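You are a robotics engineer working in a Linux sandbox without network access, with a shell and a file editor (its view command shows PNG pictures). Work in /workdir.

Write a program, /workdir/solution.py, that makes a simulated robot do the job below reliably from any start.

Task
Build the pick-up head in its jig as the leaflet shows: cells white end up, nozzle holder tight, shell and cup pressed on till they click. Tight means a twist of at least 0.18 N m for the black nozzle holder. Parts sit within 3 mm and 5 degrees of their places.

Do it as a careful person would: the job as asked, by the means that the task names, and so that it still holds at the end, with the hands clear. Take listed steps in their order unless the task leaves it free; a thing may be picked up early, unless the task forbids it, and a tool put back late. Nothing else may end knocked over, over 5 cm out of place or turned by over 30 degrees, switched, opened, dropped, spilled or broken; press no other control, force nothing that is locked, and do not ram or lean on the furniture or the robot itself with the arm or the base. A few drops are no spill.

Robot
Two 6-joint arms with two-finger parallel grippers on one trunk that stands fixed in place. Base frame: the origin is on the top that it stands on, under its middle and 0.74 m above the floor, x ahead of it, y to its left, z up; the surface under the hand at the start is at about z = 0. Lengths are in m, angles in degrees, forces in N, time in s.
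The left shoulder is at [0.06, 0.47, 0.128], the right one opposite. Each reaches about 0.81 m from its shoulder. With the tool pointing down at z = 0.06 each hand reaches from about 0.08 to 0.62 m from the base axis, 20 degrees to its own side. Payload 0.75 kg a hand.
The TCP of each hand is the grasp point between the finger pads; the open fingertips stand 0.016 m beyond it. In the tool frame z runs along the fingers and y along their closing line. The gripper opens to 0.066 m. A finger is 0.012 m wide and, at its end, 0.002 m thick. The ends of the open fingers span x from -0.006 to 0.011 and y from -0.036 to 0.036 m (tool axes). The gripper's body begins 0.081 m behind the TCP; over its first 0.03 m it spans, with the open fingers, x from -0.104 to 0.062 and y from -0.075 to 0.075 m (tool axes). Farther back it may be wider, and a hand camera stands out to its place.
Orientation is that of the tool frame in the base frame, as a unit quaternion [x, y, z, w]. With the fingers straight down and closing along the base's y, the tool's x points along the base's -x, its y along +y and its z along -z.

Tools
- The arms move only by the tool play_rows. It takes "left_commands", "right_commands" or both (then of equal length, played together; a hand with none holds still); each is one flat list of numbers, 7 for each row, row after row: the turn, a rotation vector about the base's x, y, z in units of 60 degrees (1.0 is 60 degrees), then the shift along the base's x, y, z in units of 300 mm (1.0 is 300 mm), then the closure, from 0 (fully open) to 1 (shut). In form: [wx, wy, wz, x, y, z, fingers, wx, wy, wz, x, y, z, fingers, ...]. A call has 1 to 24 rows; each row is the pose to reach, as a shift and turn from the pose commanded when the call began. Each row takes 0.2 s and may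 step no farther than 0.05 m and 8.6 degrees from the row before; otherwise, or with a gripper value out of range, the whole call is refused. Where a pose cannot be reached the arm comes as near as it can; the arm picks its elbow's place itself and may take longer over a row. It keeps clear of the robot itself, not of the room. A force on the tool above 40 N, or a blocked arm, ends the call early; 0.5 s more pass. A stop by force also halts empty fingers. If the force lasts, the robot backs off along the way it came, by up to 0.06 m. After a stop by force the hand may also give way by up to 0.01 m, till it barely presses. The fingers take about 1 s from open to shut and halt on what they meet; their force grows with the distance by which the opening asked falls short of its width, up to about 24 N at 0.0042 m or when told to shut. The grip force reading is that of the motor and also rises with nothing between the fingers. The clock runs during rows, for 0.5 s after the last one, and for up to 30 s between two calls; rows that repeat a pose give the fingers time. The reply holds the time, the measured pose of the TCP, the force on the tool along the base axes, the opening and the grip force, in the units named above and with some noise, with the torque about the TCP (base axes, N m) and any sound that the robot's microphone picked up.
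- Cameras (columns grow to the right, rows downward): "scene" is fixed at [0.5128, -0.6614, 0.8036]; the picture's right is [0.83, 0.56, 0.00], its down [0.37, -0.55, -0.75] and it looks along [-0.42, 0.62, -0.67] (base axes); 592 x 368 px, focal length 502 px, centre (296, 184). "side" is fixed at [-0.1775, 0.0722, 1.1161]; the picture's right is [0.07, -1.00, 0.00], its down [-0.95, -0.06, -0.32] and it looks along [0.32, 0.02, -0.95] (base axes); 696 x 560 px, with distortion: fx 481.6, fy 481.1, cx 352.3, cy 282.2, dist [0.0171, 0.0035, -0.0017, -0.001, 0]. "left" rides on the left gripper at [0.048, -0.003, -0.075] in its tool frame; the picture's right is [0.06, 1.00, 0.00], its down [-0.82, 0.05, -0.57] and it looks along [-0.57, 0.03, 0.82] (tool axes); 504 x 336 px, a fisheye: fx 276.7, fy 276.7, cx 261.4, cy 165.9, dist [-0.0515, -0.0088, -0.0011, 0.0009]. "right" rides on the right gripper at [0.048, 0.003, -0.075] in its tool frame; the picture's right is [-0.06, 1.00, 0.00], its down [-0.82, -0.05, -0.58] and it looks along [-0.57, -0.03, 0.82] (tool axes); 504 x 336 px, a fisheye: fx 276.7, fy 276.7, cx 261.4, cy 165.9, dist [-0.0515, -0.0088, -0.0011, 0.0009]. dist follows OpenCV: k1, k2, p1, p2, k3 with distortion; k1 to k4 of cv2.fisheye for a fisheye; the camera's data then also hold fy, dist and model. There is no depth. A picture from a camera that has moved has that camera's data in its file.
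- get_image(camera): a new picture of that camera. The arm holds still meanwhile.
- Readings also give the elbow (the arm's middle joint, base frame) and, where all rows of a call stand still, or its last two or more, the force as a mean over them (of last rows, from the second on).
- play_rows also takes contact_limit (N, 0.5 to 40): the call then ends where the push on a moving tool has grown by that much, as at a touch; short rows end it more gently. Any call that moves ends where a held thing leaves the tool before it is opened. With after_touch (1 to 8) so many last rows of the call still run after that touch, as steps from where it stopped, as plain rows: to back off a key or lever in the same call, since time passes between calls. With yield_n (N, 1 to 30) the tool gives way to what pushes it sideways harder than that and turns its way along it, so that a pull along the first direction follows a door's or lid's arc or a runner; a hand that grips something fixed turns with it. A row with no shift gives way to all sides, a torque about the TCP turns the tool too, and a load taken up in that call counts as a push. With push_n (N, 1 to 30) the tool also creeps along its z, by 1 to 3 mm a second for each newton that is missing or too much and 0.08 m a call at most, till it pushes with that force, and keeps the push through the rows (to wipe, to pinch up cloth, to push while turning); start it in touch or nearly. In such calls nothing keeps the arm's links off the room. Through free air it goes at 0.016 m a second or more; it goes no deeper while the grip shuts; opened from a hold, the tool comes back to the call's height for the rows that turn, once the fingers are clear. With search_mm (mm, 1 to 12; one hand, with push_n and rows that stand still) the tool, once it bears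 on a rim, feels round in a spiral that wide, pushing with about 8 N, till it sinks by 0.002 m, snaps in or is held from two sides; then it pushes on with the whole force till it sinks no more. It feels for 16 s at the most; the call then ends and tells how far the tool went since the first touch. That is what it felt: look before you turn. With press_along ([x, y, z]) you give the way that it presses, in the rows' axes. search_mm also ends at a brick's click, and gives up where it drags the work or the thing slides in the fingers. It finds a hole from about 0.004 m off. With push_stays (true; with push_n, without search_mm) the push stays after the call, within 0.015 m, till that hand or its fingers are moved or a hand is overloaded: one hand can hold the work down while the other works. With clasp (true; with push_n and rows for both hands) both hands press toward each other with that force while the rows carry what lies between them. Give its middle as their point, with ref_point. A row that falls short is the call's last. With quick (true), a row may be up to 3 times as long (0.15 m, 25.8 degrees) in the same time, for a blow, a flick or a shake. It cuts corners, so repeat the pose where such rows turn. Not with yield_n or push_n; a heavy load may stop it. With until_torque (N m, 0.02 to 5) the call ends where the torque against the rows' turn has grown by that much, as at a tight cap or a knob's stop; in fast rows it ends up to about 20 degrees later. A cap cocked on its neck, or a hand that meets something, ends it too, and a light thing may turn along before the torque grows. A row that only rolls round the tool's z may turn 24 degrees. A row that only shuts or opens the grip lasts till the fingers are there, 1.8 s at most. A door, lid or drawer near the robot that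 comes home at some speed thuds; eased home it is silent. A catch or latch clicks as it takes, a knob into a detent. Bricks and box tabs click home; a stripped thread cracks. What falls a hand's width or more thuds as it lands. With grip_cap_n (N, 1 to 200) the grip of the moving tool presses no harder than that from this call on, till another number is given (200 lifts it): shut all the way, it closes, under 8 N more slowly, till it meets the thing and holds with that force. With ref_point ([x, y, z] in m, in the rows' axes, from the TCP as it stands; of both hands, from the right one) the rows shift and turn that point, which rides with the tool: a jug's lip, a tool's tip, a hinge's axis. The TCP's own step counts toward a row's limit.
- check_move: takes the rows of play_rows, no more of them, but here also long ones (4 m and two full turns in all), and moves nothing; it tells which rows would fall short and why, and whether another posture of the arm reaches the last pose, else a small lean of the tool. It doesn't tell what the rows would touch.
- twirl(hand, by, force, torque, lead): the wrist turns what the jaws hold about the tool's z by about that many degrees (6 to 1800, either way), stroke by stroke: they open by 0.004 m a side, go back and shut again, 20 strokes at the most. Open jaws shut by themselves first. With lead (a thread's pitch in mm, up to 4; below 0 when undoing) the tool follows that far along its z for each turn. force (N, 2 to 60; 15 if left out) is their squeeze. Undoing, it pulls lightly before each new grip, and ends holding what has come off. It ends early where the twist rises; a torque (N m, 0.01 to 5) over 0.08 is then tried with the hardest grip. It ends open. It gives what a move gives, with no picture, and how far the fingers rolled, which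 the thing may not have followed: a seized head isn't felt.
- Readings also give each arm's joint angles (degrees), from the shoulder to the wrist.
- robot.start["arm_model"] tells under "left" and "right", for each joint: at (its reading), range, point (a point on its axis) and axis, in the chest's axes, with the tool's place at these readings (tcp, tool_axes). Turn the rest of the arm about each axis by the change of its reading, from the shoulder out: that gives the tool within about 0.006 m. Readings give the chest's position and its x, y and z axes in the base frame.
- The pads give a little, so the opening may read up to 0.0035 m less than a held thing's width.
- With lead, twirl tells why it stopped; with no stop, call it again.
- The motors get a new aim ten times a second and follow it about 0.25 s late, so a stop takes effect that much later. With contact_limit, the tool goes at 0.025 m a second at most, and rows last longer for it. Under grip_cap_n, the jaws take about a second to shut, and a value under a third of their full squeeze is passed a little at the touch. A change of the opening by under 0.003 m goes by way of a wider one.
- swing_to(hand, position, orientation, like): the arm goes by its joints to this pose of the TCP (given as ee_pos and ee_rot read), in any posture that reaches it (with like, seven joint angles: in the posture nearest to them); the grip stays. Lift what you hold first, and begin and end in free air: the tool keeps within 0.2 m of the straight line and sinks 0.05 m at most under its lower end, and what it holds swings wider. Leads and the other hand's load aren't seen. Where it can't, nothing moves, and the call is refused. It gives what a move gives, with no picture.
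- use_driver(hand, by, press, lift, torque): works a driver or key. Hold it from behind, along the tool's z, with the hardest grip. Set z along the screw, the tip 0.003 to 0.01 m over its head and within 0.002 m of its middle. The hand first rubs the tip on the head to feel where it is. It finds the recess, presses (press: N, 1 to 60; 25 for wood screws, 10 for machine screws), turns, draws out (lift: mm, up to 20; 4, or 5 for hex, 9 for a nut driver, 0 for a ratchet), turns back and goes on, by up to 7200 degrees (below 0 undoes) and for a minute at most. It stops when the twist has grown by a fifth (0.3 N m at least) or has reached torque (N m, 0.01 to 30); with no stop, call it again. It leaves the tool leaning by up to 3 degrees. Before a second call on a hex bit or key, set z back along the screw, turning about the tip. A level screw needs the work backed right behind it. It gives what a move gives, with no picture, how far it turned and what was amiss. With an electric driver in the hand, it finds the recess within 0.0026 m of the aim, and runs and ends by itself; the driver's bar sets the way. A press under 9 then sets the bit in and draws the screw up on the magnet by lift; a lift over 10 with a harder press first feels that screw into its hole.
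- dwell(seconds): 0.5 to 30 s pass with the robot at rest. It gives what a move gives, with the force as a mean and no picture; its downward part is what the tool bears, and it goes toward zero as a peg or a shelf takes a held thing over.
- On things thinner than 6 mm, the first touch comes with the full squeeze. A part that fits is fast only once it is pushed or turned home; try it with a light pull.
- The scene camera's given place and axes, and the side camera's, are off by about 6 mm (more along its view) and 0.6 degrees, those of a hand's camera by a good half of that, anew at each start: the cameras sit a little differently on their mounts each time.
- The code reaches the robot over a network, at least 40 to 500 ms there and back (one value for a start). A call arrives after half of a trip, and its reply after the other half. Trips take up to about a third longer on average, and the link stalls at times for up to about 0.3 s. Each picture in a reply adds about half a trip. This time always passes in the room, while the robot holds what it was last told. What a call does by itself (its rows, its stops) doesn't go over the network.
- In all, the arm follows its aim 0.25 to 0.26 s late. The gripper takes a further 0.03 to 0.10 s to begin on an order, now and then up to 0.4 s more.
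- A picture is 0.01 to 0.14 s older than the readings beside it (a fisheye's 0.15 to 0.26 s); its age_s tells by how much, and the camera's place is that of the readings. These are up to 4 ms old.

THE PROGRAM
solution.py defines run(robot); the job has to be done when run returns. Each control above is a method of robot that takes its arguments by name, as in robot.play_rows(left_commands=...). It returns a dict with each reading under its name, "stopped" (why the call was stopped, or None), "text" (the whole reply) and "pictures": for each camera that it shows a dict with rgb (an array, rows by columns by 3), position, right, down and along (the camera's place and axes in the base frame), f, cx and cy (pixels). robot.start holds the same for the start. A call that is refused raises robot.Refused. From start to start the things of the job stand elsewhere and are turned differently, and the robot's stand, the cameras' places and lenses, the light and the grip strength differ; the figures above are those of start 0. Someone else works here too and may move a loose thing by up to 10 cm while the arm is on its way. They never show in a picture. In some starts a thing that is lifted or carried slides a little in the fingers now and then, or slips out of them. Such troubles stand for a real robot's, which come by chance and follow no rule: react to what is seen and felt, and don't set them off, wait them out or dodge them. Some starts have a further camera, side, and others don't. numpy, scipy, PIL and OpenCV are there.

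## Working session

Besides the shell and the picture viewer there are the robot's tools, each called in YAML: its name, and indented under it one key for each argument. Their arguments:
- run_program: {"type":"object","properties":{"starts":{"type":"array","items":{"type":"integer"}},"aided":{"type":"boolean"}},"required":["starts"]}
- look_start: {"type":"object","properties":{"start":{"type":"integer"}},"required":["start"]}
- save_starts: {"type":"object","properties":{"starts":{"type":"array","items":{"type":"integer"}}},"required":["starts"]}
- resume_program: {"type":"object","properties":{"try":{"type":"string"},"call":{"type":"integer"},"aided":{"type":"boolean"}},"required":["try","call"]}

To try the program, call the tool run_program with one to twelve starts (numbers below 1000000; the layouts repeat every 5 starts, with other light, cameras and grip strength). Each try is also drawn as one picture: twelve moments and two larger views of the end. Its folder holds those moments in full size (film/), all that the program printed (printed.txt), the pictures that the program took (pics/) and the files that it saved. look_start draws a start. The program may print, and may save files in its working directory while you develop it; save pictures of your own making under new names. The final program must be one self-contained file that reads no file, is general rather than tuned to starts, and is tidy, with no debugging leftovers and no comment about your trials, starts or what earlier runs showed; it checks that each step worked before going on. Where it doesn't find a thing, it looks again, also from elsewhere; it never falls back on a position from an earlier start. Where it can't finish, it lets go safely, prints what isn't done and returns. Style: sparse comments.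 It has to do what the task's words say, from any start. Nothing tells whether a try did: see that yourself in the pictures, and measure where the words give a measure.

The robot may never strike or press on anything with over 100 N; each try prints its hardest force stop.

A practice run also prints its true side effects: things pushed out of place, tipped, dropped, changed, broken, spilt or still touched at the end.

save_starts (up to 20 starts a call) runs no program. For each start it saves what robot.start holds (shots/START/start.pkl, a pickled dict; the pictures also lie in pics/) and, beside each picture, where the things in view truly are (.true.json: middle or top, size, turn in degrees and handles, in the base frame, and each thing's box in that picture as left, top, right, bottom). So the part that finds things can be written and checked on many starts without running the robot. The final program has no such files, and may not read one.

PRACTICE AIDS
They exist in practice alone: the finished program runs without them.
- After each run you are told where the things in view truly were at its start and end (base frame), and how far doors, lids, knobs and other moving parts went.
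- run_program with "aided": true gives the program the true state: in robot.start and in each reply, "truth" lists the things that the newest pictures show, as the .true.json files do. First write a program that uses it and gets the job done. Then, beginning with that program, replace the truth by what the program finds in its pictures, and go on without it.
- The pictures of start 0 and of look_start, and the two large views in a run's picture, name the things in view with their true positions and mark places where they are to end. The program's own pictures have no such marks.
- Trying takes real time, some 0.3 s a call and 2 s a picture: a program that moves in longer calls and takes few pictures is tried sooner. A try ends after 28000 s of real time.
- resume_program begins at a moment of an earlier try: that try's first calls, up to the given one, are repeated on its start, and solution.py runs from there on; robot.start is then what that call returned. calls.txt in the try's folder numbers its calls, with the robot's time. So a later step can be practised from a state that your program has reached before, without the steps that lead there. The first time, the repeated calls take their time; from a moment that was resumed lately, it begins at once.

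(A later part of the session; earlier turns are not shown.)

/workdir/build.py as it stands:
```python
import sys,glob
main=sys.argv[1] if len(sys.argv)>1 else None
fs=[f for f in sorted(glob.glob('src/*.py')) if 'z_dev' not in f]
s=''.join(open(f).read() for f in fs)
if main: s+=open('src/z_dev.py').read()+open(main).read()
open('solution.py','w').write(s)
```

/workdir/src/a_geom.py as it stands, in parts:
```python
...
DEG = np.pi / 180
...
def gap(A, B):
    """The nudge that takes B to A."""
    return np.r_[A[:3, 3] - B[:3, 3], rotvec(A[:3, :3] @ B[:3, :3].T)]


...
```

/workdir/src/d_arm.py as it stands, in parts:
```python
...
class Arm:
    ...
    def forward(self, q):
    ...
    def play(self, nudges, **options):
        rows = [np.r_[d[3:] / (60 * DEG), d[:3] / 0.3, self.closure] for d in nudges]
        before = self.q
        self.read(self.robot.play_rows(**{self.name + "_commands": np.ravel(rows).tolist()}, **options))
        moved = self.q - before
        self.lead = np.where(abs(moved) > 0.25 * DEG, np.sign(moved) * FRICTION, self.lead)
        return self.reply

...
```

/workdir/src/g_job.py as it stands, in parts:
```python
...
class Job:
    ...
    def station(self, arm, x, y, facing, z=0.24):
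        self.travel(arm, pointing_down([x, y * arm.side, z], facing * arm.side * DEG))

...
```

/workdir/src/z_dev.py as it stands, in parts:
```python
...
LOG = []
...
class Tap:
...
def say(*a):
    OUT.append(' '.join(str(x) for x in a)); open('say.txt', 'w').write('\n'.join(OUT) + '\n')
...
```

```bash
cd /workdir; cat src/e_map.py src/f_room.py
```

```text
def spread(shift, lift, tilt, turn):
    """Standard deviations of a nudge, from mm and degrees."""
    return np.array([shift * MM, shift * MM, lift * MM, tilt * DEG, tilt * DEG, turn * DEG])


SLACK = spread(0.8, 0.8, 0.25, 0.25)
JITTER = spread(0.15, 0.15, 0.07, 0.07)
ARM_ERRORS = np.r_[np.full(6, 3 * DEG), np.full(3, 2.5 * MM), SLACK]
ROUND = ("cell", "pump", "filter", "seal ring", "nozzle holder", "cup")


class Body:
    """A thing of the job; place is its pose on the bench or, while it is held, in the hand."""

    def __init__(self, kind, place=None):
        self.kind, self.solids, self.place = kind, SHAPES[kind], place
        self.holder = self.slot = None
        self.height = max(s.z1 for s in self.solids)
        self.radius = max(np.hypot(*(s.half + abs(s.at))) + max(s.r, s.radius(s.z1)) for s in self.solids)
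        self.pose = place

    @property
    def middle(self):
        return apply(self.pose, UP * self.height / 2)

    def distance(self, X):
        X = apply(inv(self.pose), X)
        return np.min([s.distance(X) for s in self.solids], 0)


class Map:
    """A Kalman filter over the poses of the bodies and the errors of the arms."""

    def __init__(self, arms, bodies):
        self.arms, self.bodies = arms, bodies
        for i, arm in enumerate(arms):
            arm.slot, arm.last_look = np.arange(15) + 15 * i, arm.q
        for i, body in enumerate(bodies):
            body.slot = np.arange(6) + 15 * len(arms) + 6 * i
        self.P = np.diag(np.r_[np.tile(ARM_ERRORS, len(arms)), np.zeros(6 * len(bodies))] ** 2)
        self.random = np.random.default_rng(0)

    @property
    def known(self):
        return [b for b in self.bodies if b.place is not None]

    def refresh(self, view=None):
        for body in self.known:
            hand = body.holder
            body.pose = body.place if hand is None else hand.true_pose(view.q if view and view.arm is hand else hand.q) @ body.place
        if view:
            view.pose = view.arm.true_pose(view.q) @ view.arm.mount

    def hand_rows(self, arm, q, point):
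        """How a point that rides on the hand is nudged by the state."""
        T, J = arm.forward(q + arm.offsets)
        G = np.zeros((6, len(self.P)))
        G[:, arm.slot] = lever(point - T[:3, 3]) @ np.c_[J, np.eye(6)[:, :3], np.eye(6)]
        return G

    def body_rows(self, body, point):
        G = np.zeros((6, len(self.P)))
        G[:, body.slot] = lever(point - body.pose[:3, 3])
        return G

    def put(self, body, place, sigma, rows=None, holder=None):
        """Sets a body down anew; rows tell how its pose hangs on the rest of the state."""
        body.place, body.holder = place, holder
        rows = np.zeros((6, len(self.P))) if rows is None else rows
        cross = rows @ self.P
        own = cross @ rows.T + np.diag(sigma ** 2)
        self.P[body.slot], self.P[:, body.slot] = cross, cross.T
        self.P[np.ix_(body.slot, body.slot)] = own
        self.refresh()

    def put_on(self, body, parent, offset, sigma):
        pose = parent.pose @ offset
        self.put(body, pose, sigma, self.body_rows(parent, pose[:3, 3]))

    def loosen(self, body, sigma):
        self.P[body.slot, body.slot] += sigma ** 2

    def forget(self, body):
        body.place = body.holder = None

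    def nudge(self, d, view):
        for arm in self.arms:
            e = d[arm.slot]
            arm.offsets, arm.shift, arm.slack = arm.offsets + e[:6], arm.shift + e[6:9], arm.slack + e[9:]
        for body in self.known:
            body.place = nudged(body.place, d[body.slot])
        self.refresh(view)

    def enter(self, view):
        """Lets the arm's slack wander as far as it has moved, and places the view."""
        arm = view.arm
        kept = np.exp(-np.linalg.norm((view.q - arm.last_look) * [1, 1, 1, 1, 1, 0.5]) / (70 * DEG))
        slot, arm.last_look, arm.slack = arm.slot[9:], view.q, arm.slack * kept
        self.P[slot] *= kept
        self.P[:, slot] *= kept
        self.P[slot, slot] += (1 - kept ** 2) * SLACK ** 2 + JITTER ** 2
        arm.mask_fingers(view)
        self.refresh(view)

    def seen_rows(self, view, body):
        """How the state nudges a body as this camera sees it."""
        origin = body.pose[:3, 3]
        G = self.body_rows(body, origin)
        if body.holder is view.arm:
            return np.kron(np.eye(2), view.arm.true_pose(view.q)[:3, :3]) @ G
        return G - self.hand_rows(view.arm, view.q, origin)

    def best_guess(self, view, body, doubt, others=()):
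        """The nudge, among those that the doubt allows, that lays the body's edges best on the picture."""
        edges = Edges(view, body, self.known + list(others), 4.0)
        if len(edges) < 6:
            return np.zeros(6), None
        values, vectors = np.linalg.eigh(doubt)
        root = vectors * np.sqrt(values.clip(0))
        X, t = edges.placed(body.pose)
        blur = np.sqrt(((view.slopes(X, view.normals(X, t)[1], body.pose[:3, 3]) @ root) ** 2).sum(1).mean())
        best, reach, count = np.zeros(6), 1.6, int(np.clip(25 * blur ** 2, 40, 2000))
        while True:
            trials = best + reach * np.vstack([np.zeros(6), self.random.normal(size=(count, 6))])
            scores = edges.agreement(body.pose, trials @ root.T, float(np.clip(blur * reach / 4, 1.6, 3)))
            k = (scores - 0.004 * (trials ** 2).sum(1)).argmax()
            best, reach, count = trials[k], reach / 3, 150
            if blur * reach < 0.6:
                return root @ best, scores[k]

    def track(self, view, body):
        """Fits a body to a view. Gives the share of its edges that match, or None if too little of it shows."""
        G = self.seen_rows(view, body)
        doubt = G @ self.P @ G.T
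        d, score = self.best_guess(view, body, doubt)
        if score is None:
            return None
        if score < 0.25:
            return 0.0
        expected = body.pose
        for width in (3.0, 2.0, 2.0):
            body.pose = nudged(expected, d)
            edges = Edges(view, body, self.known)
            body.pose = expected
            if len(edges) < 10:
                return None
            target, n, merit = edges.measure(nudged(expected, d), width)
            # Blur and shade move all the edges of a solid in or out by a part of a pixel.
            swell = (edges.source[:, None] == np.arange(len(body.solids))) * edges.outward[:, None]
            grown = np.zeros(len(body.solids))
            for _ in range(3):
                pose = nudged(expected, d)
                X = edges.placed(pose)[0]
                miss = ((target - view.project(X)) * n).sum(1)
                J = view.slopes(X, n, pose[:3, 3])
                weight = merit / (1 + ((miss - swell @ grown) / (0.3 * width)) ** 2) * min(3.0, 120 / len(edges))
                K = np.c_[J, swell]
                A, b = K.T @ (K * weight[:, None]), K.T @ (weight * (miss + J @ d))
                own = np.linalg.inv(A[6:, 6:] + np.eye(len(grown)) / 0.4 ** 2)
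                info, pull = A[:6, :6] - A[:6, 6:] @ own @ A[6:, :6], b[:6] - A[:6, 6:] @ own @ b[6:]
                gain = np.linalg.inv(np.eye(6) + info @ doubt)
                d = doubt @ gain @ pull
                grown = own @ (b[6:] - A[6:, :6] @ d)
        share = ((merit > 0) & (abs(miss - swell @ grown) < 1)).mean()
        if share < 0.45 or d @ gain @ pull > 45:
            return min(share, 0.4)
        cross = self.P @ G.T
        self.P = self.P - cross @ gain @ info @ cross.T
        self.P = (self.P + self.P.T) / 2
        self.nudge(cross @ gain @ pull, view)
        return share

    def observe(self, view):
        """Updates the map from all that a view shows; view.match tells how well each body was seen."""
        self.enter(view)
        view.match = {}
        eye = view.pose[:3, 3]
        near = [b for b in self.known if np.linalg.norm(b.middle - eye) < 0.42 and b.holder in (None, view.arm)]
        for body in sorted(near, key=lambda b: (b.holder is None, -b.radius / np.linalg.norm(b.middle - eye))):
            if body.holder is None:
                self.loosen(body, spread(0.06, 0.01, 0.0, 0.04))
            view.match[body] = self.track(view, body)
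        return view

    def discover(self, view, group, stances, yaws):
        """Seeks a group of bodies, given with their offsets, all over a view, and enters it in the map."""
        self.refresh(view)
        found = []
        for stance in stances:
            stand_ins = [Body(b.kind, stance @ offset) for b, offset in group]
            for pose in candidates(view, stand_ins, yaws):
                scores = []
                for stand_in in stand_ins:
                    stand_in.pose = pose @ stand_in.place
                for stand_in in stand_ins:
                    scores.append(self.best_guess(view, stand_in, np.diag(spread(3, 3, 1, 3) ** 2), stand_ins)[1])
                if scores[0] is not None:
                    found.append((np.mean([0.3 if s is None else s for s in scores]), pose @ stance))
        return max(found, key=lambda f: f[0], default=(0, None))


def surface(bodies, margin=0.009):
    """Points on the bodies and on the table round them, as seen from above and sorted by material."""
    reach = max(np.linalg.norm(b.middle[:2]) + max(b.radius, b.height / 2) for b in bodies) + margin
    steps = np.arange(-reach, reach, 0.0015)
    grid = np.stack(np.meshgrid(steps, steps, [0.0]), -1).reshape(-1, 3)
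    eye = 5 * UP
    rays = unit(grid - eye)
    depth, material = -eye[2] / rays[:, 2], np.zeros(len(grid), int)
    for body in bodies:
        for solid in body.solids:
            d = solid.cast(apply(inv(body.pose), eye), rays @ body.pose[:3, :3])[0]
            material[d < depth], depth = solid.material, np.minimum(d, depth)
    X = eye + rays * depth[:, None]
    outside = cv2.distanceTransform((material == 0).reshape(len(steps), -1).astype(np.uint8), cv2.DIST_L2, 3).ravel() * 0.0015
    wanted = (material > 0) | (abs(outside - 0.8 * margin) < 0.2 * margin)
    groups = [np.flatnonzero(wanted & (material == m)) for m in sorted(set(material), key=lambda m: m == 0)]
    return [(X[g[np.linspace(0, len(g) - 1, 23).astype(int)]], material[g[0]]) for g in groups if len(g) > 4]


def candidates(view, bodies, yaws, count=4):
    """The places on the table where bodies that are posed about the origin look most like what the view shows."""
    groups = surface(bodies)
    pitch = 0.005 if len(bodies) > 1 else 0.003
    spots = np.stack(np.meshgrid(np.arange(-0.14, 0.37, pitch), np.arange(-0.43, 0.43, pitch), [0.0]), -1)[:, :, 0]
    points = np.vstack([np.c_[X, np.full(len(X), m)] for X, m in groups if m])
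    key = points[np.linalg.norm(points[:, :2], axis=1).argmin()]
    uv, eye = view.project(spots + UP * key[2]), view.pose[:3, 3]
    alike = np.max([likeness(view.sample(view.tones, uv), m) for _, m in groups if m], 0)
    spots = spots[(alike > 0.15) & view.sees(uv) & (np.linalg.norm(spots - eye, axis=-1) < 1.5 * eye[2])]
    poses = np.c_[np.repeat(spots, len(yaws), 0), np.tile(yaws, len(spots))]
    score = np.zeros(len(poses))
    for part, size in ((slice(0, 23, 6), 3000), (slice(None), 300)):
        score[:] = 0
        for X, material in groups if len(poses) else []:
            c, s = np.cos(poses[:, 3:]), np.sin(poses[:, 3:])
            x, y, z = X[part].T
            uv = view.project(poses[:, None, :3] + np.stack([c * x - s * y, s * x + c * y, z + 0 * c], -1))
            seen = view.sees(uv)
            score += np.log(((likeness(view.sample(view.tones, uv), material) * seen).sum(1) + 0.02 * len(x))
                            / (seen.sum(1) + 0.2 * len(x))) / len(groups)
        order = np.argsort(-score)[:size]
        poses, score = poses[order], score[order]
    picked = []
    for pose in poses[score > np.log(0.2)]:
        if len(picked) < count and all(np.linalg.norm(pose[:2] - p[:2]) > 0.012 or abs(wrap(pose[3] - p[3])) > 0.6 for p in picked):
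            picked.append(pose)
    return [standing(x, y, yaw) for x, y, _, yaw in picked]


# Balls (x, y, z, radius) for the hand behind its fingers, the robot's leaning mast and the arms' feet.
HAND = np.array([[-85, 0, -105, 26], [-50, 0, -100, 24], [48, 0, -85, 15], [0, 0, -110, 36],
                 [0, 58, -97, 20], [0, -58, -97, 20]]) * MM
TRUNK = np.array([[0, 0, 0.012, 0.046], [0, 0, 0.05, 0.034]]
                 + [[0.02 - 0.32 * z, 0, z, 0.018] for z in np.arange(0.06, 0.5, 0.015)]
                 + [[x, y, z, r] for y in (-0.47, 0.47) for x, z, r in
                    ((0.06, 0.03, 0.065), (0.06, 0.12, 0.05), (0.06, 0.19, 0.03), (-0.07, 0.02, 0.05))])


def hand_balls(pose, opening):
    z = np.array([16, 8, 0, -8, -16, -30, -45, -65])
    back, front = np.interp(z, [-40, 16], [-21, -2]), np.interp(z, [-40, 16], [21, 10])
    thick = np.interp(z, [-45, 16], [30, 2])
    fingers = [np.c_[x * MM, s * (y * MM + opening / 2), z * MM, 0 * z]
               for x in (back, (back + front) / 2, front) for y in (0 * z, thick) for s in (-1, 1)]
    balls = np.vstack(fingers + [HAND])
    return apply(pose, balls[:, :3]), balls[:, 3]


class Room:
    """What the hands must keep clear of: the robot's trunk and the leaflets that lean at the back of the bench."""

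    def __init__(self):
        self.rows = np.arange(-0.34, 0.345, 0.005)
        self.foot = np.full(len(self.rows), 0.24)

    def find_leaflets(self, views, bodies):
        columns = np.arange(0.12, 0.4, 0.005)
        spots = np.stack(np.meshgrid(columns, self.rows, [0.0]), -1)[:, :, 0]
        votes = sum(contrast(view.sample(view.tones, view.project(spots)), WHITE, TABLE) * in_sight(view, spots, bodies) for view in views)
        paper = cv2.morphologyEx((votes > 0.2).astype(np.uint8), cv2.MORPH_OPEN, np.ones((4, 4)))
        first = np.where(paper.any(1), columns[paper.argmax(1)], columns[-1])
        self.foot = cv2.erode(first[None], np.ones((1, 13)))[0]

    def crowding(self, pose, opening, bodies=()):
        """Zero for a hand with room all round, about one where it comes close to touching something."""
        X, r = hand_balls(pose, opening)
        trunk = (np.linalg.norm(X[:, None] - TRUNK[:, :3], axis=-1) - TRUNK[:, 3] - r[:, None]).min()
        leaflet = ((np.interp(X[:, 1], self.rows, self.foot) + 0.52 * X[:, 2] - X[:, 0]) * 0.89 - r).min()
        wanted = 0.007 + r * 0.4
        lacks = [(0.03 - trunk) / 0.015, (0.02 - leaflet) / 0.015]
        lacks += [((wanted - b.distance(X) + r) / wanted).max() for b in bodies if np.linalg.norm(b.middle - pose[:3, 3]) < 0.17 + b.radius]
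        return (np.clip(lacks, 0, None) ** 2).sum()


def in_sight(view, spots, bodies):
    """Which spots a view shows with none of the bodies in front."""
    eye = view.pose[:3, 3]
    rays = unit(spots - eye).reshape(-1, 3)
    depth = np.min([s.cast(apply(inv(b.pose), eye), rays @ b.pose[:3, :3])[0] for b in bodies for s in b.solids]
                   + [np.full(len(rays), np.inf)], 0)
    return view.sees(view.project(spots)) & np.isinf(depth).reshape(spots.shape[:-1])


def elbow_out(q):
    """How far the upper arm sticks out beyond the arm's own foot, where a wall may be."""
    return (0.025 - 0.3 * np.sin(q[1])) * np.sin(q[0]) + 0.045 * abs(np.cos(q[0])) - 0.112


def swung(pose, point, turn):
    return frame(point, rot(turn)) @ frame(-point) @ pose


def raised(pose, height):
    return frame(UP * height) @ pose


def pointing_down(point, yaw):
    return frame(point, rot(UP * yaw) @ DOWN)


def tucked(arm, pose, near=None):
    """Joint readings for a pose, with the hand leaning outward as far as it takes to keep the elbow in."""
    axis = unit(np.cross(UP, pose[:3, 3] - arm.shoulder))
    for lean in np.arange(0, 50, 2) * DEG:
        q = arm.joints_for(swung(pose, pose[:3, 3], axis * lean), near)
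        if q is None or elbow_out(q) < 0:
            return q
```

```bash
cd /workdir; cat src/g_job.py src/z_dev.py; echo ------; cat x_cell.py; echo -----; cat x_id.py; echo ----; cat replay.py t2.py t3.py mont.py
```

```text
STATIONS = [(0.22, 0.24, 180), (0.1, 0.27, -90), (0.12, 0.22, -90), (0.13, 0.15, -90), (0.14, 0.06, -90)]
ALL_ROUND = np.arange(0, 360, 5) * DEG

# Width between the pads, opening to come with, TCP height on the part and its axis ahead of the TCP, lift to clear, squeeze.
Grip = namedtuple("Grip", "width opening height ahead lift force")
GRIPS = {"cell": Grip(0.014, 0.034, 0.043, 0.0025, 0.032, 200),
         "pump": Grip(0.0155, 0.034, 0.043, 0.002, 0.032, 200),
         "shell": Grip(0.046, 0.066, 0.046, 0.0025, 0.045, 200),
         "filter": Grip(0.014, 0.034, 0.029, 0.004, 0.025, 200),
         "seal ring": Grip(0.036, 0.05, 0.0155, 0.004, 0.02, 2),
         "nozzle holder": Grip(0.032, 0.054, 0.022, 0.0025, 0.05, 200),
         "cup": Grip(0.0145, 0.034, 0.019, 0.004, 0.025, 200)}


class Job:
    def __init__(self, robot):
        self.robot, self.room = robot, Room()
        self.arms = [Arm(robot, "left"), Arm(robot, "right")]
        self.jig, self.plate, self.rack, self.rest = map(Body, ("jig", "end plate", "rack", "rest"))
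        self.parts = [Body(kind) for kind in ("cell", "cell", "pump", "shell", "filter", "seal ring", "nozzle holder", "cup")]
        cell, other_cell, pump, self.shell, self.filter, self.ring, self.holder, self.cup = self.parts
        self.map = Map(self.arms, [self.jig, self.plate, self.rack, self.rest] + self.parts)
        self.groups = [[(self.jig, np.eye(4)), (self.plate, frame(UP * 0.008))],
                       [(self.rack, np.eye(4))] + [(b, frame([0.045 * i - 0.0675, 0, 0.004])) for i, b in enumerate((self.filter, pump, cell, other_cell))],
                       [(self.rest, np.eye(4)), (self.ring, frame(UP * 0.012))]]
        self.groups += [[(b, np.eye(4))] for b in (self.shell, self.holder, self.cup)]

    def look(self, arm):
        return self.map.observe(arm.picture())

    def headroom(self, arm, pose):
        """How far a pose has to be raised to pass over everything that stands on the bench."""
        X, r = hand_balls(pose, arm.opening)
        if arm.load:
            X, r = np.vstack([X, apply(pose @ arm.load.place, [0 * UP, arm.load.height * UP])]), np.r_[r, 0.005, 0.005]
        tops = [b.middle[2] + b.height / 2 + 0.02 - 1.5 * (np.linalg.norm((X - b.middle)[:, :2], axis=1) - r - 0.05).clip(0)
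                for b in self.map.known if b.holder is None]
        return max(0, (np.max(tops + [0.085 + 0 * r], 0) + r - X[:, 2]).max())

    def overhead(self, arm, q):
        pose = arm.true_pose(q)
        lifts = np.linspace(self.headroom(arm, pose), 0, 6)
        return next((p for p in (tucked(arm, raised(pose, h), q) for h in lifts) if p is not None), q)

    def travel(self, arm, goal):
        """Up, across and down to a pose, round the mast where it is in the way."""
        self.map.refresh()
        end = tucked(arm, goal)
        if end is None:
            raise Trouble(f"the {arm.name} arm cannot reach {goal[:3, 3].round(3)}")
        aside = arm.joints_for(pointing_down([0.17, 0.15 * arm.side, 0.16], -arm.side * 70 * DEG))
        routes = []
        for keys in ([arm.q, end], [arm.q, np.r_[aside[:5], arm.q[5]], np.r_[aside[:5], end[5]], end]):
            across = [self.overhead(arm, q) for q in [arm.q] + [q for a, b in zip(keys, keys[1:]) for q in arm.line(a, b, 0.03)]]
            worst = max(self.room.crowding(arm.true_pose(q), arm.opening) for q in across)
            routes.append((max(worst, 0.3) + 0.01 * len(across), across))
            if worst < 0.3:
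                break
        across = min(routes, key=lambda r: r[0])[1]
        if not arm.follow(arm.line(arm.q, across[0], 0.02) + across[1:] + arm.line(across[-1], end, 0.015)):
            raise Trouble(f"the {arm.name} arm was stopped on its way: {arm.reply['stopped']}")
        self.map.refresh()

    def station(self, arm, x, y, facing, z=0.24):
        self.travel(arm, pointing_down([x, y * arm.side, z], facing * arm.side * DEG))

    def park(self, arm):
        self.station(arm, 0.28, 0.38, -30, 0.28)

    def enter(self, view, group, stances=(np.eye(4),), yaws=None):
        """Puts a group into the map if the view shows it."""
        body = group[0][0]
        if yaws is None:
            yaws = ALL_ROUND[:1 if body.kind in ROUND else 18 if body is self.shell else 36 if body is self.rest else None]
        score, pose = self.map.discover(view, group, stances, yaws)
        if score < 0.45:
            return False
        rows = self.map.hand_rows(view.arm, view.q, pose[:3, 3]) * np.array([1, 1, 0, 0, 0, 1])[:, None]
        self.map.put(body, pose, spread(6, 0.1, 0.1, 4), rows)
        for part, offset in group[1:]:
            self.map.put_on(part, body, offset, spread(0.4, 0.1, 0.4, 0.7))
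        for part, _ in group:
            view.match[part] = self.map.track(view, part)
        if (view.match[body] or 0) < 0.45:
            for part, _ in group:
                self.map.forget(part)
        return body.place is not None

    def survey(self):
        for arm in self.arms:
            x, y, z = arm.pose[:3, 3]
            if z < 0.27:
                arm.glide(frame([min(x, 0.32), y, 0.28], arm.pose[:3, :3]))
            self.park(arm)
        seen = []
        for arm in self.arms:
            views = []
            for station in STATIONS:
                self.station(arm, *station)
                views.append(arm.picture())
            self.park(arm)
            arm.calibrate(views)
            for view in views:
                self.map.observe(view)
                for group in self.groups:
                    if group[0][0].place is None:
                        self.enter(view, group)
            seen += views
        for view in seen:
            self.map.refresh(view)
        self.room.find_leaflets(seen, self.map.known)

    def others(self, part):
        return [b for b in self.map.known if b is not part and b.holder is None]

    def awkwardness(self, arm, pose, lift, opening, part):
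        """The cost of having the hand at a pose and lift above it; infinite where the arm cannot."""
        low = arm.joints_for(pose)
        high = None if low is None else arm.joints_for(raised(pose, lift), low)
        if high is None or max(elbow_out(low), elbow_out(high)) > 0:
            return np.inf
        strain = (low[5] / (130 * DEG)) ** 4 + (low[3] / (60 * DEG)) ** 2 + max(0, 1.2 - high[2] / (40 * DEG)) * 3
        return 3 * self.room.crowding(pose, opening, self.others(part)) + 0.3 * strain + 0.05 * abs(low[5] - arm.q[5])

    def turns(self, part):
        return ALL_ROUND[::2 if part.kind in ROUND else 18]

    def best_turn(self, arm, part, target, held):
        """The best of the poses about the vertical in which a part, held so, stands at its target: cost and pose."""
        grip = GRIPS[part.kind]
        poses = [swung(target, target[:3, 3], UP * turn) for turn in self.turns(part)]
        return min(((self.awkwardness(arm, T @ inv(held), grip.lift, grip.width + 0.008, part), T) for T in poses), key=lambda c: c[0])

    def plan_grasp(self, arm, part, target=None):
        """The hand's pose for taking a part, in the part's own axes, and its cost."""
        grip, best = GRIPS[part.kind], (np.inf, None)
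        for lean in np.array([0, 12, -12, 20, -20, 28, -28, 35, -35]) * DEG:
            cost = (lean / (22 * DEG)) ** 2 + 0.3 * (lean != 0)
            hold = frame(UP * grip.height, rot([0, lean, 0]) @ DOWN) @ frame([-grip.ahead, 0, 0])
            if cost < best[0] and target is not None:
                cost += self.best_turn(arm, part, target, inv(hold))[0]
            for turn in self.turns(part) if cost < best[0] else []:
                T = standing(0, 0, turn) @ hold
                best = min(best, (cost + self.awkwardness(arm, part.pose @ T, grip.lift, grip.opening, part), T), key=lambda c: c[0])
        return best

    def take_hold(self, arm, part):
        """Enters a part as held: the pads have centred it and set it parallel to themselves."""
        held = inv(arm.pose) @ part.pose
        pivot = apply(held, UP * GRIPS[part.kind].height)
        if part.kind in ROUND:
            axis = held[:3, 2]
            turn = np.cross(axis, unit(axis * [1, 0, 1]))
        else:
            face = held[:3, abs(held[1, :2]).argmax()]
            turn = np.cross(face * np.sign(face[1]), [0, 1, 0])
        held = frame([0, -pivot[1], 0]) @ swung(held, pivot, turn)
        self.map.put(part, held, np.zeros(6), holder=arm)
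        arm.load = part
        self.slacken(arm, 1.0, 0.25)

    def slacken(self, arm, along, across):
        """Allows for the held part having slid along the pads, and less for its having moved across them."""
        part = arm.load
        sigma = np.array([along * MM, across * MM, along * MM, across * 2 * DEG, along * 1.5 * DEG, across * 2 * DEG])
        root = lever(part.place[:3, 3]) * sigma
        self.map.P[np.ix_(part.slot, part.slot)] += root @ root.T


import pickle, time
np.set_printoptions(suppress=True, precision=2, linewidth=200)
U6 = np.array([MM] * 3 + [DEG] * 3)
LOG = []
def overlay(view, bodies, s=2):
    im = cv2.resize(view.rgb[:, :, ::-1], None, fx=s, fy=s, interpolation=cv2.INTER_CUBIC)
    for b in bodies:
        if np.linalg.norm(b.middle - view.pose[:3, 3]) > 0.45: continue
        E = Edges(view, b, bodies)
        if not len(E): continue
        q, n, wt = E.measure(b.pose, 2); uv = view.project(E.placed(b.pose)[0]); r = abs(((uv - q) * n).sum(1))
        for p, a, c in zip(uv, wt, r): cv2.circle(im, tuple(np.round((p + .5) * s - .5).astype(int)), 1, (0, 0, 255) if a == 0 else (0, 255, 0) if c < .7 else (0, 255, 255), -1)
    return im
class Tap:
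    def __init__(s, r): s.r = r; s.start = r.start; s.Refused = r.Refused
    def __getattr__(s, name):
        def call(**k):
            out = getattr(s.r, name)(**k); LOG.append((name, k, out)); return out
        return call

OUT = []
def say(*a):
    OUT.append(' '.join(str(x) for x in a)); open('say.txt', 'w').write('\n'.join(OUT) + '\n')
_look = Job.look
def look(self, arm, *a, **k):
    before = arm.pose
    v = _look(self, arm, *a, **k); n = sum(l[0] == 'get_image' for l in LOG)
    cv2.imwrite(f'o{n:03d}.jpg', overlay(v, self.map.known))
    say(f' look{n} c{len(LOG)}', gap(arm.pose, before) / U6, ' '.join(f'{b.kind[:4]}:{m:.2f}' for b, m in v.match.items() if m is not None), '' if not arm.load else f'held {arm.load.place[:3, 3] / MM} {arm.load.place[:2, 2] / DEG}')
    return v
Job.look = look
def tail(r):
    return str(r['stopped']) + ' | ' + ' / '.join(l for l in r['text'].split('\n') if not l.startswith(('left_', 'right_', 'chest', 't:', 'left joints', 'right joints')))
------
def pick(job, arm, part, target):
    grip = GRIPS[part.kind]
    cost, hold = job.plan_grasp(arm, part, target)
    say('pick', part.kind, arm.name, round(cost, 2), 'lean', np.arccos(-hold[2, 2]) / DEG, 'yaw', heading(part.pose @ hold) / DEG + 180)
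    arm.closure = 1 - grip.opening / FULL_OPENING
    job.travel(arm, raised(part.pose @ hold, grip.lift)); job.look(arm)
    arm.glide(raised(part.pose @ hold, grip.lift - .005), part.pose @ hold, step=.008); job.look(arm)
    say(' at grasp', gap(arm.pose, part.pose @ hold) / U6)
    if np.linalg.norm(gap(arm.pose, part.pose @ hold)[:3]) > .0012:
        arm.glide(part.pose @ hold); say(' at grasp', gap(arm.pose, part.pose @ hold) / U6)
    arm.grip(0, grip.force); say(' grip', arm.opening, arm.reply[arm.name + '_grip_force'], gap(arm.pose, part.pose @ hold) / U6)
    job.take_hold(arm, part); say(' held', part.place[:3, 3] / MM, part.place[:2, 2] / DEG)
    arm.glide(raised(arm.pose, grip.lift), step=.006); say(' lifted', arm.opening, tail(arm.reply)); job.look(arm)

def loop(arm, corr):
    sent = arm.forward(arm.q)[0]
    up = arm.inverse(raised(sent, .012), arm.q)[0]
    w = np.array([1, 0, 0, 1.5, 0, 1.5]) * DEG
    N = [gap(arm.forward(q)[0], sent) for q in (up, up + w, up + w * .5, up, up)] + [np.r_[0, 0, z, 0, 0, 0] for z in (.008, .004, 0, 0)]
    arm.play([n + corr for n in N])

def run(robot):
    job = Job(Tap(robot))
    try:
        job.survey(); say(job.room.foot[::8])
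        arm = job.arms[0 if job.jig.pose[1, 3] > 0 else 1]
        holes = [(9.6, 9.5), (9.6, -9.5), (-9.4, 0)]
        for part, h in zip(job.parts[:3], holes):
            off = frame(np.r_[h, 19.2] * MM)
            pick(job, arm, part, job.plate.pose @ off @ frame(-UP * .015))
            cost, T = job.best_turn(arm, part, job.plate.pose @ off @ frame(-UP * .015), part.place)
            rel = inv(job.plate.pose) @ raised(T, .015)
            goal = lambda z: raised(job.plate.pose @ rel, z) @ inv(part.place)
            err = lambda z: gap(arm.pose @ part.place, raised(job.plate.pose @ rel, z)) / U6
            say('place', cost, 'yaw', heading(goal(0)) / DEG + 180)
            job.travel(arm, goal(.015)); job.slacken(arm, .3, .05); job.look(arm); say(' err', err(.015))
            arm.glide(goal(.012), goal(.003), step=.004); job.look(arm); say(' err', err(.003))
            for k in range(5):
                loop(arm, gap(goal(.002), arm.pose) * (k > 0)); say(' loop', err(.002))
                if k in (1, 3): job.look(arm); say(' err', err(.002))
            loop(arm, gap(goal(-.002), arm.pose)); say(' enter', err(0), arm.force)
            for k in range(6):
                arm.play([[0, 0, -.002, 0, 0, 0], [0, 0, -.004, 0, 0, 0], [0, 0, -.004, 0, 0, 0], [0, 0, -.004, 0, 0, 0]]); say(' down', err(0), arm.force, tail(arm.reply))
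            job.look(arm)
            arm.grip(GRIPS[part.kind].width + .008); say(' open', err(0), tail(arm.reply))
            arm.load = None
            job.map.put_on(part, job.plate, off @ frame(-UP * .015), spread(.4, 4, .7, .1))
            arm.glide(raised(arm.pose, .035), step=.008); job.look(arm)
            say(' result', gap(part.pose, job.plate.pose @ off) / U6)
    finally: pickle.dump((robot.start, LOG), open('log.pkl', 'wb'))
-----
def run(robot):
    job = Job(Tap(robot)); arm = job.arms[0]; rng = np.random.default_rng(1)
    job.station(arm, .15, .1, -90, .12)
    cum = np.zeros(6); R = []
    def play(N):
        nonlocal cum
        arm.play([np.array(n) - cum for n in N]); cum = np.array(N[-1], float)
        return gap(arm.forward(arm.q)[0], T0)
    T0, J = arm.forward(arm.q)
    Z = lambda z: np.r_[0, 0, z * MM, 0, 0, 0]
    w = J @ np.array([1, 0, 0, 1.5, 0, 1.5]) * DEG; al = J @ np.array([1, -1, -1, 1.5, 1.5, 1.5]) * DEG
    band = J @ np.array([.6, 1.2, -1., 1., 1., 1.]) * DEG
    styles = dict(
        d3=[Z(12), Z(12) + w, Z(12) + w / 2, Z(12), Z(12), Z(8), Z(4), Z(0)],
        d8=[Z(12), Z(12) + w, Z(12) + w * .66, Z(12) + w * .33, Z(12)] + [Z(z) for z in np.linspace(10.5, 0, 8)],
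        d25=[Z(25), Z(25) + w * 2, Z(25) + w, Z(25)] + [Z(z) for z in (20, 15, 10, 6, 3, 1.2, 0)],
        j1=[al * 2, al * 2, al * 0],
        j4=[al * 2, al * 2] + [al * t for t in (1.5, 1, .5, 0)],
        j12=[al * 2, al * 2] + [al * t for t in np.linspace(1.85, 0, 12)],
        je=[al * 2, al * 2] + [al * t for t in (1.2, .7, .4, .2, .1, .04, 0)],
        di10=[band * t * (-1) ** i for i, t in enumerate(np.linspace(1.6, 0, 10))],
        di22=[band * t * (-1) ** i for i, t in enumerate(np.linspace(1.6, 0, 22))])
    for name, S in styles.items():
        for amp in (0, 1):
            E = []
            for k in range(7 + 3 * amp):
                c = np.r_[rng.uniform(-1, 1, 3) * MM * amp, 0, 0, 0]
                E.append(play([s + c for s in S + S[-1:]]) - c)
            E = np.array(E[1:]); foot = E @ lever(-UP * .04).T
            say(name, amp, 'mean', E.mean(0) / U6, 'footstd', foot.std(0)[:3] / MM, 'jstd', (np.linalg.solve(J, E.T)).std(1) / DEG)
    for step in (1, 2, 4):
        for rep in range(2):
            e0 = play(styles['d8']); o = []
            for k in range(1, 7):
                o.append((lever(-UP * .04) @ (play([Z(-step * k)] * 2) - e0 - Z(-step * k)))[:3] / MM)
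            say('step', step, *np.round(o, 1))
    pickle.dump((robot.start, LOG), open('log.pkl', 'wb'))
----
import pickle,sys
class Replay:
    class Refused(Exception): pass
    class End(Exception): pass
    def __init__(s,run): s.start,s.log=pickle.load(open(f'runs/{run}/log.pkl','rb')); s.i=0
    def __getattr__(s,name):
        def call(**k):
            if s.i>=len(s.log): raise Replay.End
            n,_,out=s.log[s.i]; s.i+=1
            assert n==name,(n,name,s.i)
            return out
        return call
import solution as S, sys, os, time
from replay import Replay
r=Replay(sys.argv[1]); os.makedirs('/tmp/rp',exist_ok=True); os.chdir('/tmp/rp'); t=time.time()
try: S.run(r)
except Replay.End: print('end')
print(time.time()-t); print('\n'.join(S.OUT))
import solution as S, numpy as np, pickle, sys
from solution import *
st,L=pickle.load(open(f'runs/{sys.argv[1]}/log.pkl','rb')); h=sys.argv[2]
class F: start=st
a=Arm(F,h); T=a.forward(a.q)[0]; qc=a.q
for i,(n,k,o) in enumerate(L):
    if n!='play_rows' or h+'_commands' not in k: continue
    R=np.reshape(k[h+'_commands'],(-1,7)); Q=[qc]
    for r in R: Q.append(a.inverse(nudged(T,np.r_[r[3:6]*.3,r[:3]*60*DEG]),Q[-1])[0])
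    T=nudged(T,np.r_[r[3:6]*.3,r[:3]*60*DEG]); q0=a.q; a.read(o); D=np.diff(Q,axis=0)/DEG
    last=np.array([next((d for d in D[::-1,j] if abs(d)>.02),0) for j in range(6)])
    qc=Q[-1]; print(i+1,len(R),'moved',((a.q-q0)/DEG).round(1),'laststep',last.round(1),'lead',(qc-a.q)/DEG)
import cv2,sys,numpy as np,glob
def mont(files,out,cols=3,s=1.0):
    ims=[cv2.imread(f) if isinstance(f,str) else f for f in files]
    h=max(i.shape[0] for i in ims); w=max(i.shape[1] for i in ims)
    o=[]
    for f,i in zip(files,ims):
        c=np.zeros((h,w,3),np.uint8); c[:i.shape[0],:i.shape[1]]=i
        if s!=1: c=cv2.resize(c,None,fx=s,fy=s,interpolation=cv2.INTER_CUBIC if s>1 else cv2.INTER_AREA)
        if isinstance(f,str): cv2.putText(c,f.split('/')[-1][:-4],(3,14),0,0.5,(0,255,255),1)
        o.append(c)
    while len(o)%cols: o.append(o[0]*0)
    cv2.imwrite(out,np.vstack([np.hstack(o[i:i+cols]) for i in range(0,len(o),cols)]))
if __name__=='__main__':
    mont(sys.argv[4:],sys.argv[1],int(sys.argv[2]),float(sys.argv[3]))
```

```bash
cd /workdir; ls v | head -80; ls runs; ls runs/011_start0 | head; ls runs/010*; cat shots/0/pics/*scene*.true.json | head -c 5000
```

```text
a.png
b.png
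002_start1
003_start0
004_start0
004_start5
005_start0
006_start0
007_start0
008_start0
008_start1
008_start2
008_start3
008_start4
009_start1
009_start2
009_start3
010_start0
011_start0
calls.txt
film
film.png
log.pkl
pics
printed.txt
say.txt
solution.py
calls.txt
film
film.png
log.pkl
o011.jpg
o012.jpg
o013.jpg
o014.jpg
o015.jpg
o016.jpg
o017.jpg
pics
printed.txt
say.txt
solution.py
{"time_s": 0.0, "things": [{"name": "purple cell", "centre": [0.015, 0.256, 0.029], "size": [0.014, 0.014, 0.05], "yaw": 103.0, "tilt": 0, "foot_top_z": [0.004, 0.054], "box": [335, 125, 341, 141]}, {"name": "purple cell", "centre": [0.026, 0.212, 0.029], "size": [0.014, 0.014, 0.05], "yaw": 103.0, "tilt": 0, "foot_top_z": [0.004, 0.054], "box": [329, 135, 336, 151]}, {"name": "small air pump", "centre": [0.036, 0.168, 0.03], "size": [0.016, 0.016, 0.052], "yaw": 103.0, "tilt": 0, "foot_top_z": [0.004, 0.056], "box": [323, 146, 330, 162]}, {"name": "yellow filter", "centre": [0.046, 0.124, 0.016], "size": [0.014, 0.014, 0.024], "yaw": 103.0, "tilt": 0, "foot_top_z": [0.004, 0.028], "box": [317, 164, 323, 173]}, {"name": "green seal ring", "centre": [0.171, -0.023, 0.015], "size": [0.036, 0.036, 0.005], "yaw": 82.0, "tilt": 0, "foot_top_z": [0.012, 0.017], "box": [324, 222, 342, 236]}, {"name": "white shell", "centre": [0.164, 0.212, 0.035], "size": [0.046, 0.046, 0.07], "yaw": -95.0, "tilt": 0, "foot_top_z": [0.0, 0.07], "box": [368, 147, 396, 181]}, {"name": "black nozzle holder", "centre": [0.117, -0.131, 0.026], "size": [0.033, 0.033, 0.051], "yaw": 128.0, "tilt": 0, "foot_top_z": [0.0, 0.051], "box": [274, 237, 291, 261]}, {"name": "red suction cup", "centre": [0.211, -0.146, 0.009], "size": [0.016, 0.016, 0.018], "yaw": 115.0, "tilt": 0, "foot_top_z": [0.0, 0.018], "box": [313, 272, 322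, 284]}, {"name": "leaflet", "centre": [0.439, -0.53, 0.133], "size": [0.42, 0.193, 0.265], "yaw": -90.0, "tilt": 0, "foot_top_z": [0.0, 0.265], "box": [399, 354, 449, 368]}, {"name": "white sample box right lid wing", "centre": [0.201, -0.499, 0.002], "handles": [[0.217, -0.487, 0.002]], "moves": "turns", "axis": [0.0, -1.0, 0.0], "pivot": [0.182, -0.502, 0.002], "now": 0.0, "shut_open": [90.0, 0.0]}, {"name": "white sample box right back ear", "centre": [0.212, -0.6, 0.002], "handles": [[0.208, -0.578, 0.002]], "moves": "turns", "axis": [1.0, 0.0, 0.0], "pivot": [0.213, -0.628, 0.002], "now": 0.0, "shut_open": [90.0, 0.0]}, {"name": "white sample box right side", "centre": [0.212, -0.702, 0.002], "moves": "turns", "axis": [0.0, -1.0, 0.0], "pivot": [0.186, -0.702, 0.002], "now": -0.0, "shut_open": [90.0, 0.0]}, {"name": "white sample box lid", "centre": [0.1, -0.502, 0.002], "moves": "turns", "axis": [1.0, 0.0, 0.0], "pivot": [0.1, -0.574, 0.002], "now": -0.0, "shut_open": [90.0, 0.0]}, {"name": "white sample box lid flap", "centre": [0.1, -0.41, 0.002], "handles": [[0.1, -0.396, 0.002]], "moves": "turns", "axis": [1.0, 0.0, 0.0], "pivot": [0.1, -0.431, 0.002], "now": 0.0, "shut_open": [90.0, 0.0], "box": [199, 351, 218, 368]}, {"name": "white sample box back wall", "centre": [0.1, -0.599, 0.002], "moves": "turns", "axis": [1.0, 0.0, 0.0], "pivot": [0.1, -0.625, 0.002], "now": -0.0, "shut_open": [90.0, 0.0]}, {"name": "grey end plate", "centre": [0.14, 0.09, 0.018], "size": [0.046, 0.046, 0.019], "yaw": -90.0, "tilt": 0, "foot_top_z": [0.008, 0.027], "box": [334, 181, 360, 205]}]}
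```

View /workdir/start0/pics/000_scene.png

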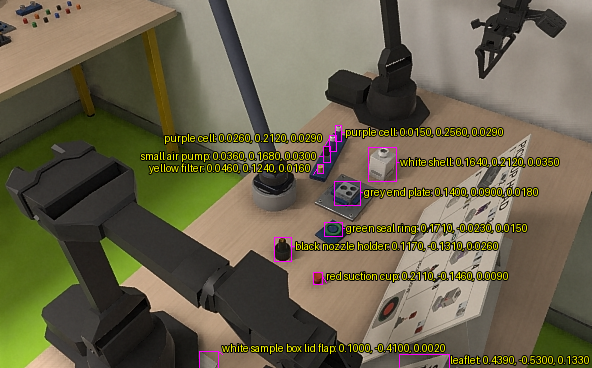

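```bash
cd /workdir; cat > x_id.py <<'E'
def run(robot):
    job = Job(Tap(robot)); arm = job.arms[0]
    job.station(arm, .15, .1, -90, .12)
    def step(dq, n=1):
        d = gap(arm.forward(arm.q + dq)[0], arm.forward(arm.q)[0]); q0 = arm.q
        arm.play([d * (k + 1) / n for k in range(n)] + [d])
        return (arm.q - q0) / DEG
    for j in range(6):
        e = np.eye(6)[j] * DEG
        step(e * 1.2, 4)
        for s, cnt in ((.1, 10), (-.1, 22), (.1, 20)):
            M = np.array([step(e * s) for k in range(cnt)])
            say('joint', j, s, (M[:, j] * 100).round().astype(int), 'others', (abs(np.delete(M, j, 1)).max(0) * 100).round())
    pickle.dump((robot.start, LOG), open('log.pkl', 'wb'))
E
python3 build.py x_id.py
```

```text
(no output)
```

run_program:
  starts: [0]

```text
start 0: the program ran to its end; ended at 352 s after 319 calls; force stops 0; side effects: none; picture: runs/012_start0/film.png
truly, at the start (base frame, m): purple cell middle [0.015, 0.256, 0.029], turned 103.0 degrees; purple cell middle [0.026, 0.212, 0.029], turned 103.0 degrees; small air pump middle [0.036, 0.168, 0.03], turned 103.0 degrees; yellow filter middle [0.046, 0.124, 0.016], turned 103.0 degrees; green seal ring middle [0.171, -0.023, 0.015], turned 82.0 degrees; white shell middle [0.164, 0.212, 0.035], turned -95.0 degrees; black nozzle holder middle [0.117, -0.131, 0.026], turned 128.0 degrees; red suction cup middle [0.211, -0.146, 0.009], turned 115.0 degrees; leaflet middle [0.439, -0.53, 0.133], turned -90.0 degrees; white sample box right lid wing middle [0.201, -0.499, 0.002], turned to 0.0 degrees (shut 90.0, open 0.0); white sample box right back ear middle [0.212, -0.6, 0.002], turned to 0.0 degrees (shut 90.0, open 0.0); white sample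 box right side middle [0.212, -0.702, 0.002], turned to -0.0 degrees (shut 90.0, open 0.0); white sample box lid middle [0.1, -0.502, 0.002], turned to -0.0 degrees (shut 90.0, open 0.0); white sample box lid flap middle [0.1, -0.41, 0.002], turned to 0.0 degrees (shut 90.0, open 0.0); white sample box back wall middle [0.1, -0.599, 0.002], turned to -0.0 degrees (shut 90.0, open 0.0); grey end plate middle [0.14, 0.09, 0.018], turned -90.0 degrees
truly, at the end (base frame, m): purple cell middle [0.015, 0.256, 0.029], turned 103.0 degrees; purple cell middle [0.026, 0.212, 0.029], turned 103.0 degrees; small air pump middle [0.036, 0.168, 0.03], turned 103.0 degrees; yellow filter middle [0.046, 0.124, 0.016], turned 103.0 degrees; green seal ring middle [0.171, -0.023, 0.015], turned 82.0 degrees; white shell middle [0.164, 0.212, 0.035], turned -95.0 degrees; black nozzle holder middle [0.117, -0.131, 0.026], turned 128.0 degrees; red suction cup middle [0.211, -0.146, 0.009], turned 115.0 degrees; grey end plate middle [0.14, 0.09, 0.018], turned -90.0 degrees; leaflet middle [0.439, -0.53, 0.133], turned -90.0 degrees; parts block middle [0.031, 0.19, 0.007], turned -77.0 degrees; seal rest middle [0.171, -0.023, 0.008], turned -98.0 degrees; white sample box right lid wing middle [0.201, -0.499, 0.002], turned to 0.0 degrees (shut 90.0, open 0.0); white sample box right back ear middle [0.212, -0.6, 0.002], turned to 0.0 degrees (shut 90.0, open 0.0); leaflet middle [0.425, -0.046, 0.133], turned -83.0 degrees; white sample box right side middle [0.212, -0.702, 0.002], turned to -0.0 degrees (shut 90.0, open 0.0)
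truly, parts that move: white sample box right lid wing turns from 90 (shut) to 0 (open) degrees: 0 at the start, 0 to 0 on the way, 0 at the end; white sample box right back ear turns from 90 (shut) to 0 (open) degrees: 0 at the start, 0 to 0 on the way, 0 at the end; white sample box right side turns from 90 (shut) to 0 (open) degrees: -0 at the start, -0 to -0 on the way, -0 at the end; white sample box lid turns from 90 (shut) to 0 (open) degrees: -0 at the start, -0 to -0 on the way, -0 at the end; white sample box lid flap turns from 90 (shut) to 0 (open) degrees: 0 at the start, 0 to 0 on the way, 0 at the end; white sample box back wall turns from 90 (shut) to 0 (open) degrees: -0 at the start, -0 to -0 on the way, -0 at the end
```

```bash
cd /workdir; cat runs/012_start0/say.txt
```

```text
joint 0 0.1 [ 1 11 17  4 20  5 13 13  0 11] others [ 7.  8.  4. 19. 13.]
joint 0 -0.1 [  0   0  -1  -9  -2  -1 -11 -23   0 -38 -12   0   2 -12 -15 -21  -6  -6  -3  -5 -14   0] others [ 8. 11. 12. 21. 21.]
joint 0 0.1 [ 0 -2  1  3  0  1 19 -1 16 21  1  3  2  7  5  8 16 13 26  0] others [ 5. 10.  6. 12. 48.]
joint 1 0.1 [ 1  1  5 18 37  7  1 15  0  0] others [ 6.  9. 14. 17. 16.]
joint 1 -0.1 [  2   1   0   1   3  -1  -2  -5   8  -9   3   1  -1  -1 -17   0 -15 -29  -2 -10  -3  -1] others [13. 15. 16. 33. 16.]
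joint 1 0.1 [-5  0 -3 -1  1 -1 -6  0  0  3  2 -1  2 14  1  1 50  1 25  3] others [ 4.  8. 10. 21. 11.]
joint 2 0.1 [23 22 33  8  9 16 -1  5  3 12] others [ 8. 17. 14. 35. 24.]
joint 2 -0.1 [  6   3  -2   0   0  -3  -7  -1 -30   7  -6 -28  -6  -5  -7  -9  12 -50  -6  -3   2  -1] others [ 4. 12.  6. 32.  6.]
joint 2 0.1 [-7 -6  7  0  3  6 -4  3 10  3 17  5 25 14  0 12  3  8  5 27] others [ 8. 10. 16. 33. 70.]
joint 3 0.1 [ 7  0  0 59  0  0  0 12  1 59] others [12.  8. 10. 10. 49.]
joint 3 -0.1 [  0 -26   0   0   0   6 -30   0   0 -38   0   0 -43   0   0   0 -27   0 -29   0   0   0] others [10.  8. 13. 28. 42.]
joint 3 0.1 [ 0  0  0  0  0  0  0  2  0 60  0  0  0  0  0  0 62  0  4  0] others [11.  8. 12. 18. 43.]
joint 4 0.1 [-1 29 28 -8 -1 -2 37  0 -1 17] others [ 6.  5.  7. 10. 50.]
joint 4 -0.1 [  0   0  11   2 -11   3 -39  -8   0   3   2   1 -60  -4   0   0   1 -42  -2   0   1 -37] others [ 8.  8. 11. 16. 14.]
joint 4 0.1 [-2 10  0 -7 -1 54  2  0 -1 -1 48  2  0  0 -2 58  0  0 16  6] others [ 9.  6. 13. 10. 59.]
joint 5 0.1 [  0  52   0  -6 -20  14   0   0   0  91] others [25.  6.  8. 27. 32.]
joint 5 -0.1 [  0   1  -1   0 -56   0   0  -1   0  -8 -23 -15   0  -8  -5 -43  14   0   1 -59  -7   0] others [ 9.  9. 12. 16. 18.]
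joint 5 0.1 [  1  -1  -3   0   4  23   0  13 -14  16   2   5  48   0   8   5  24  -8   0  61] others [ 9.  9. 11. 17. 34.]
```

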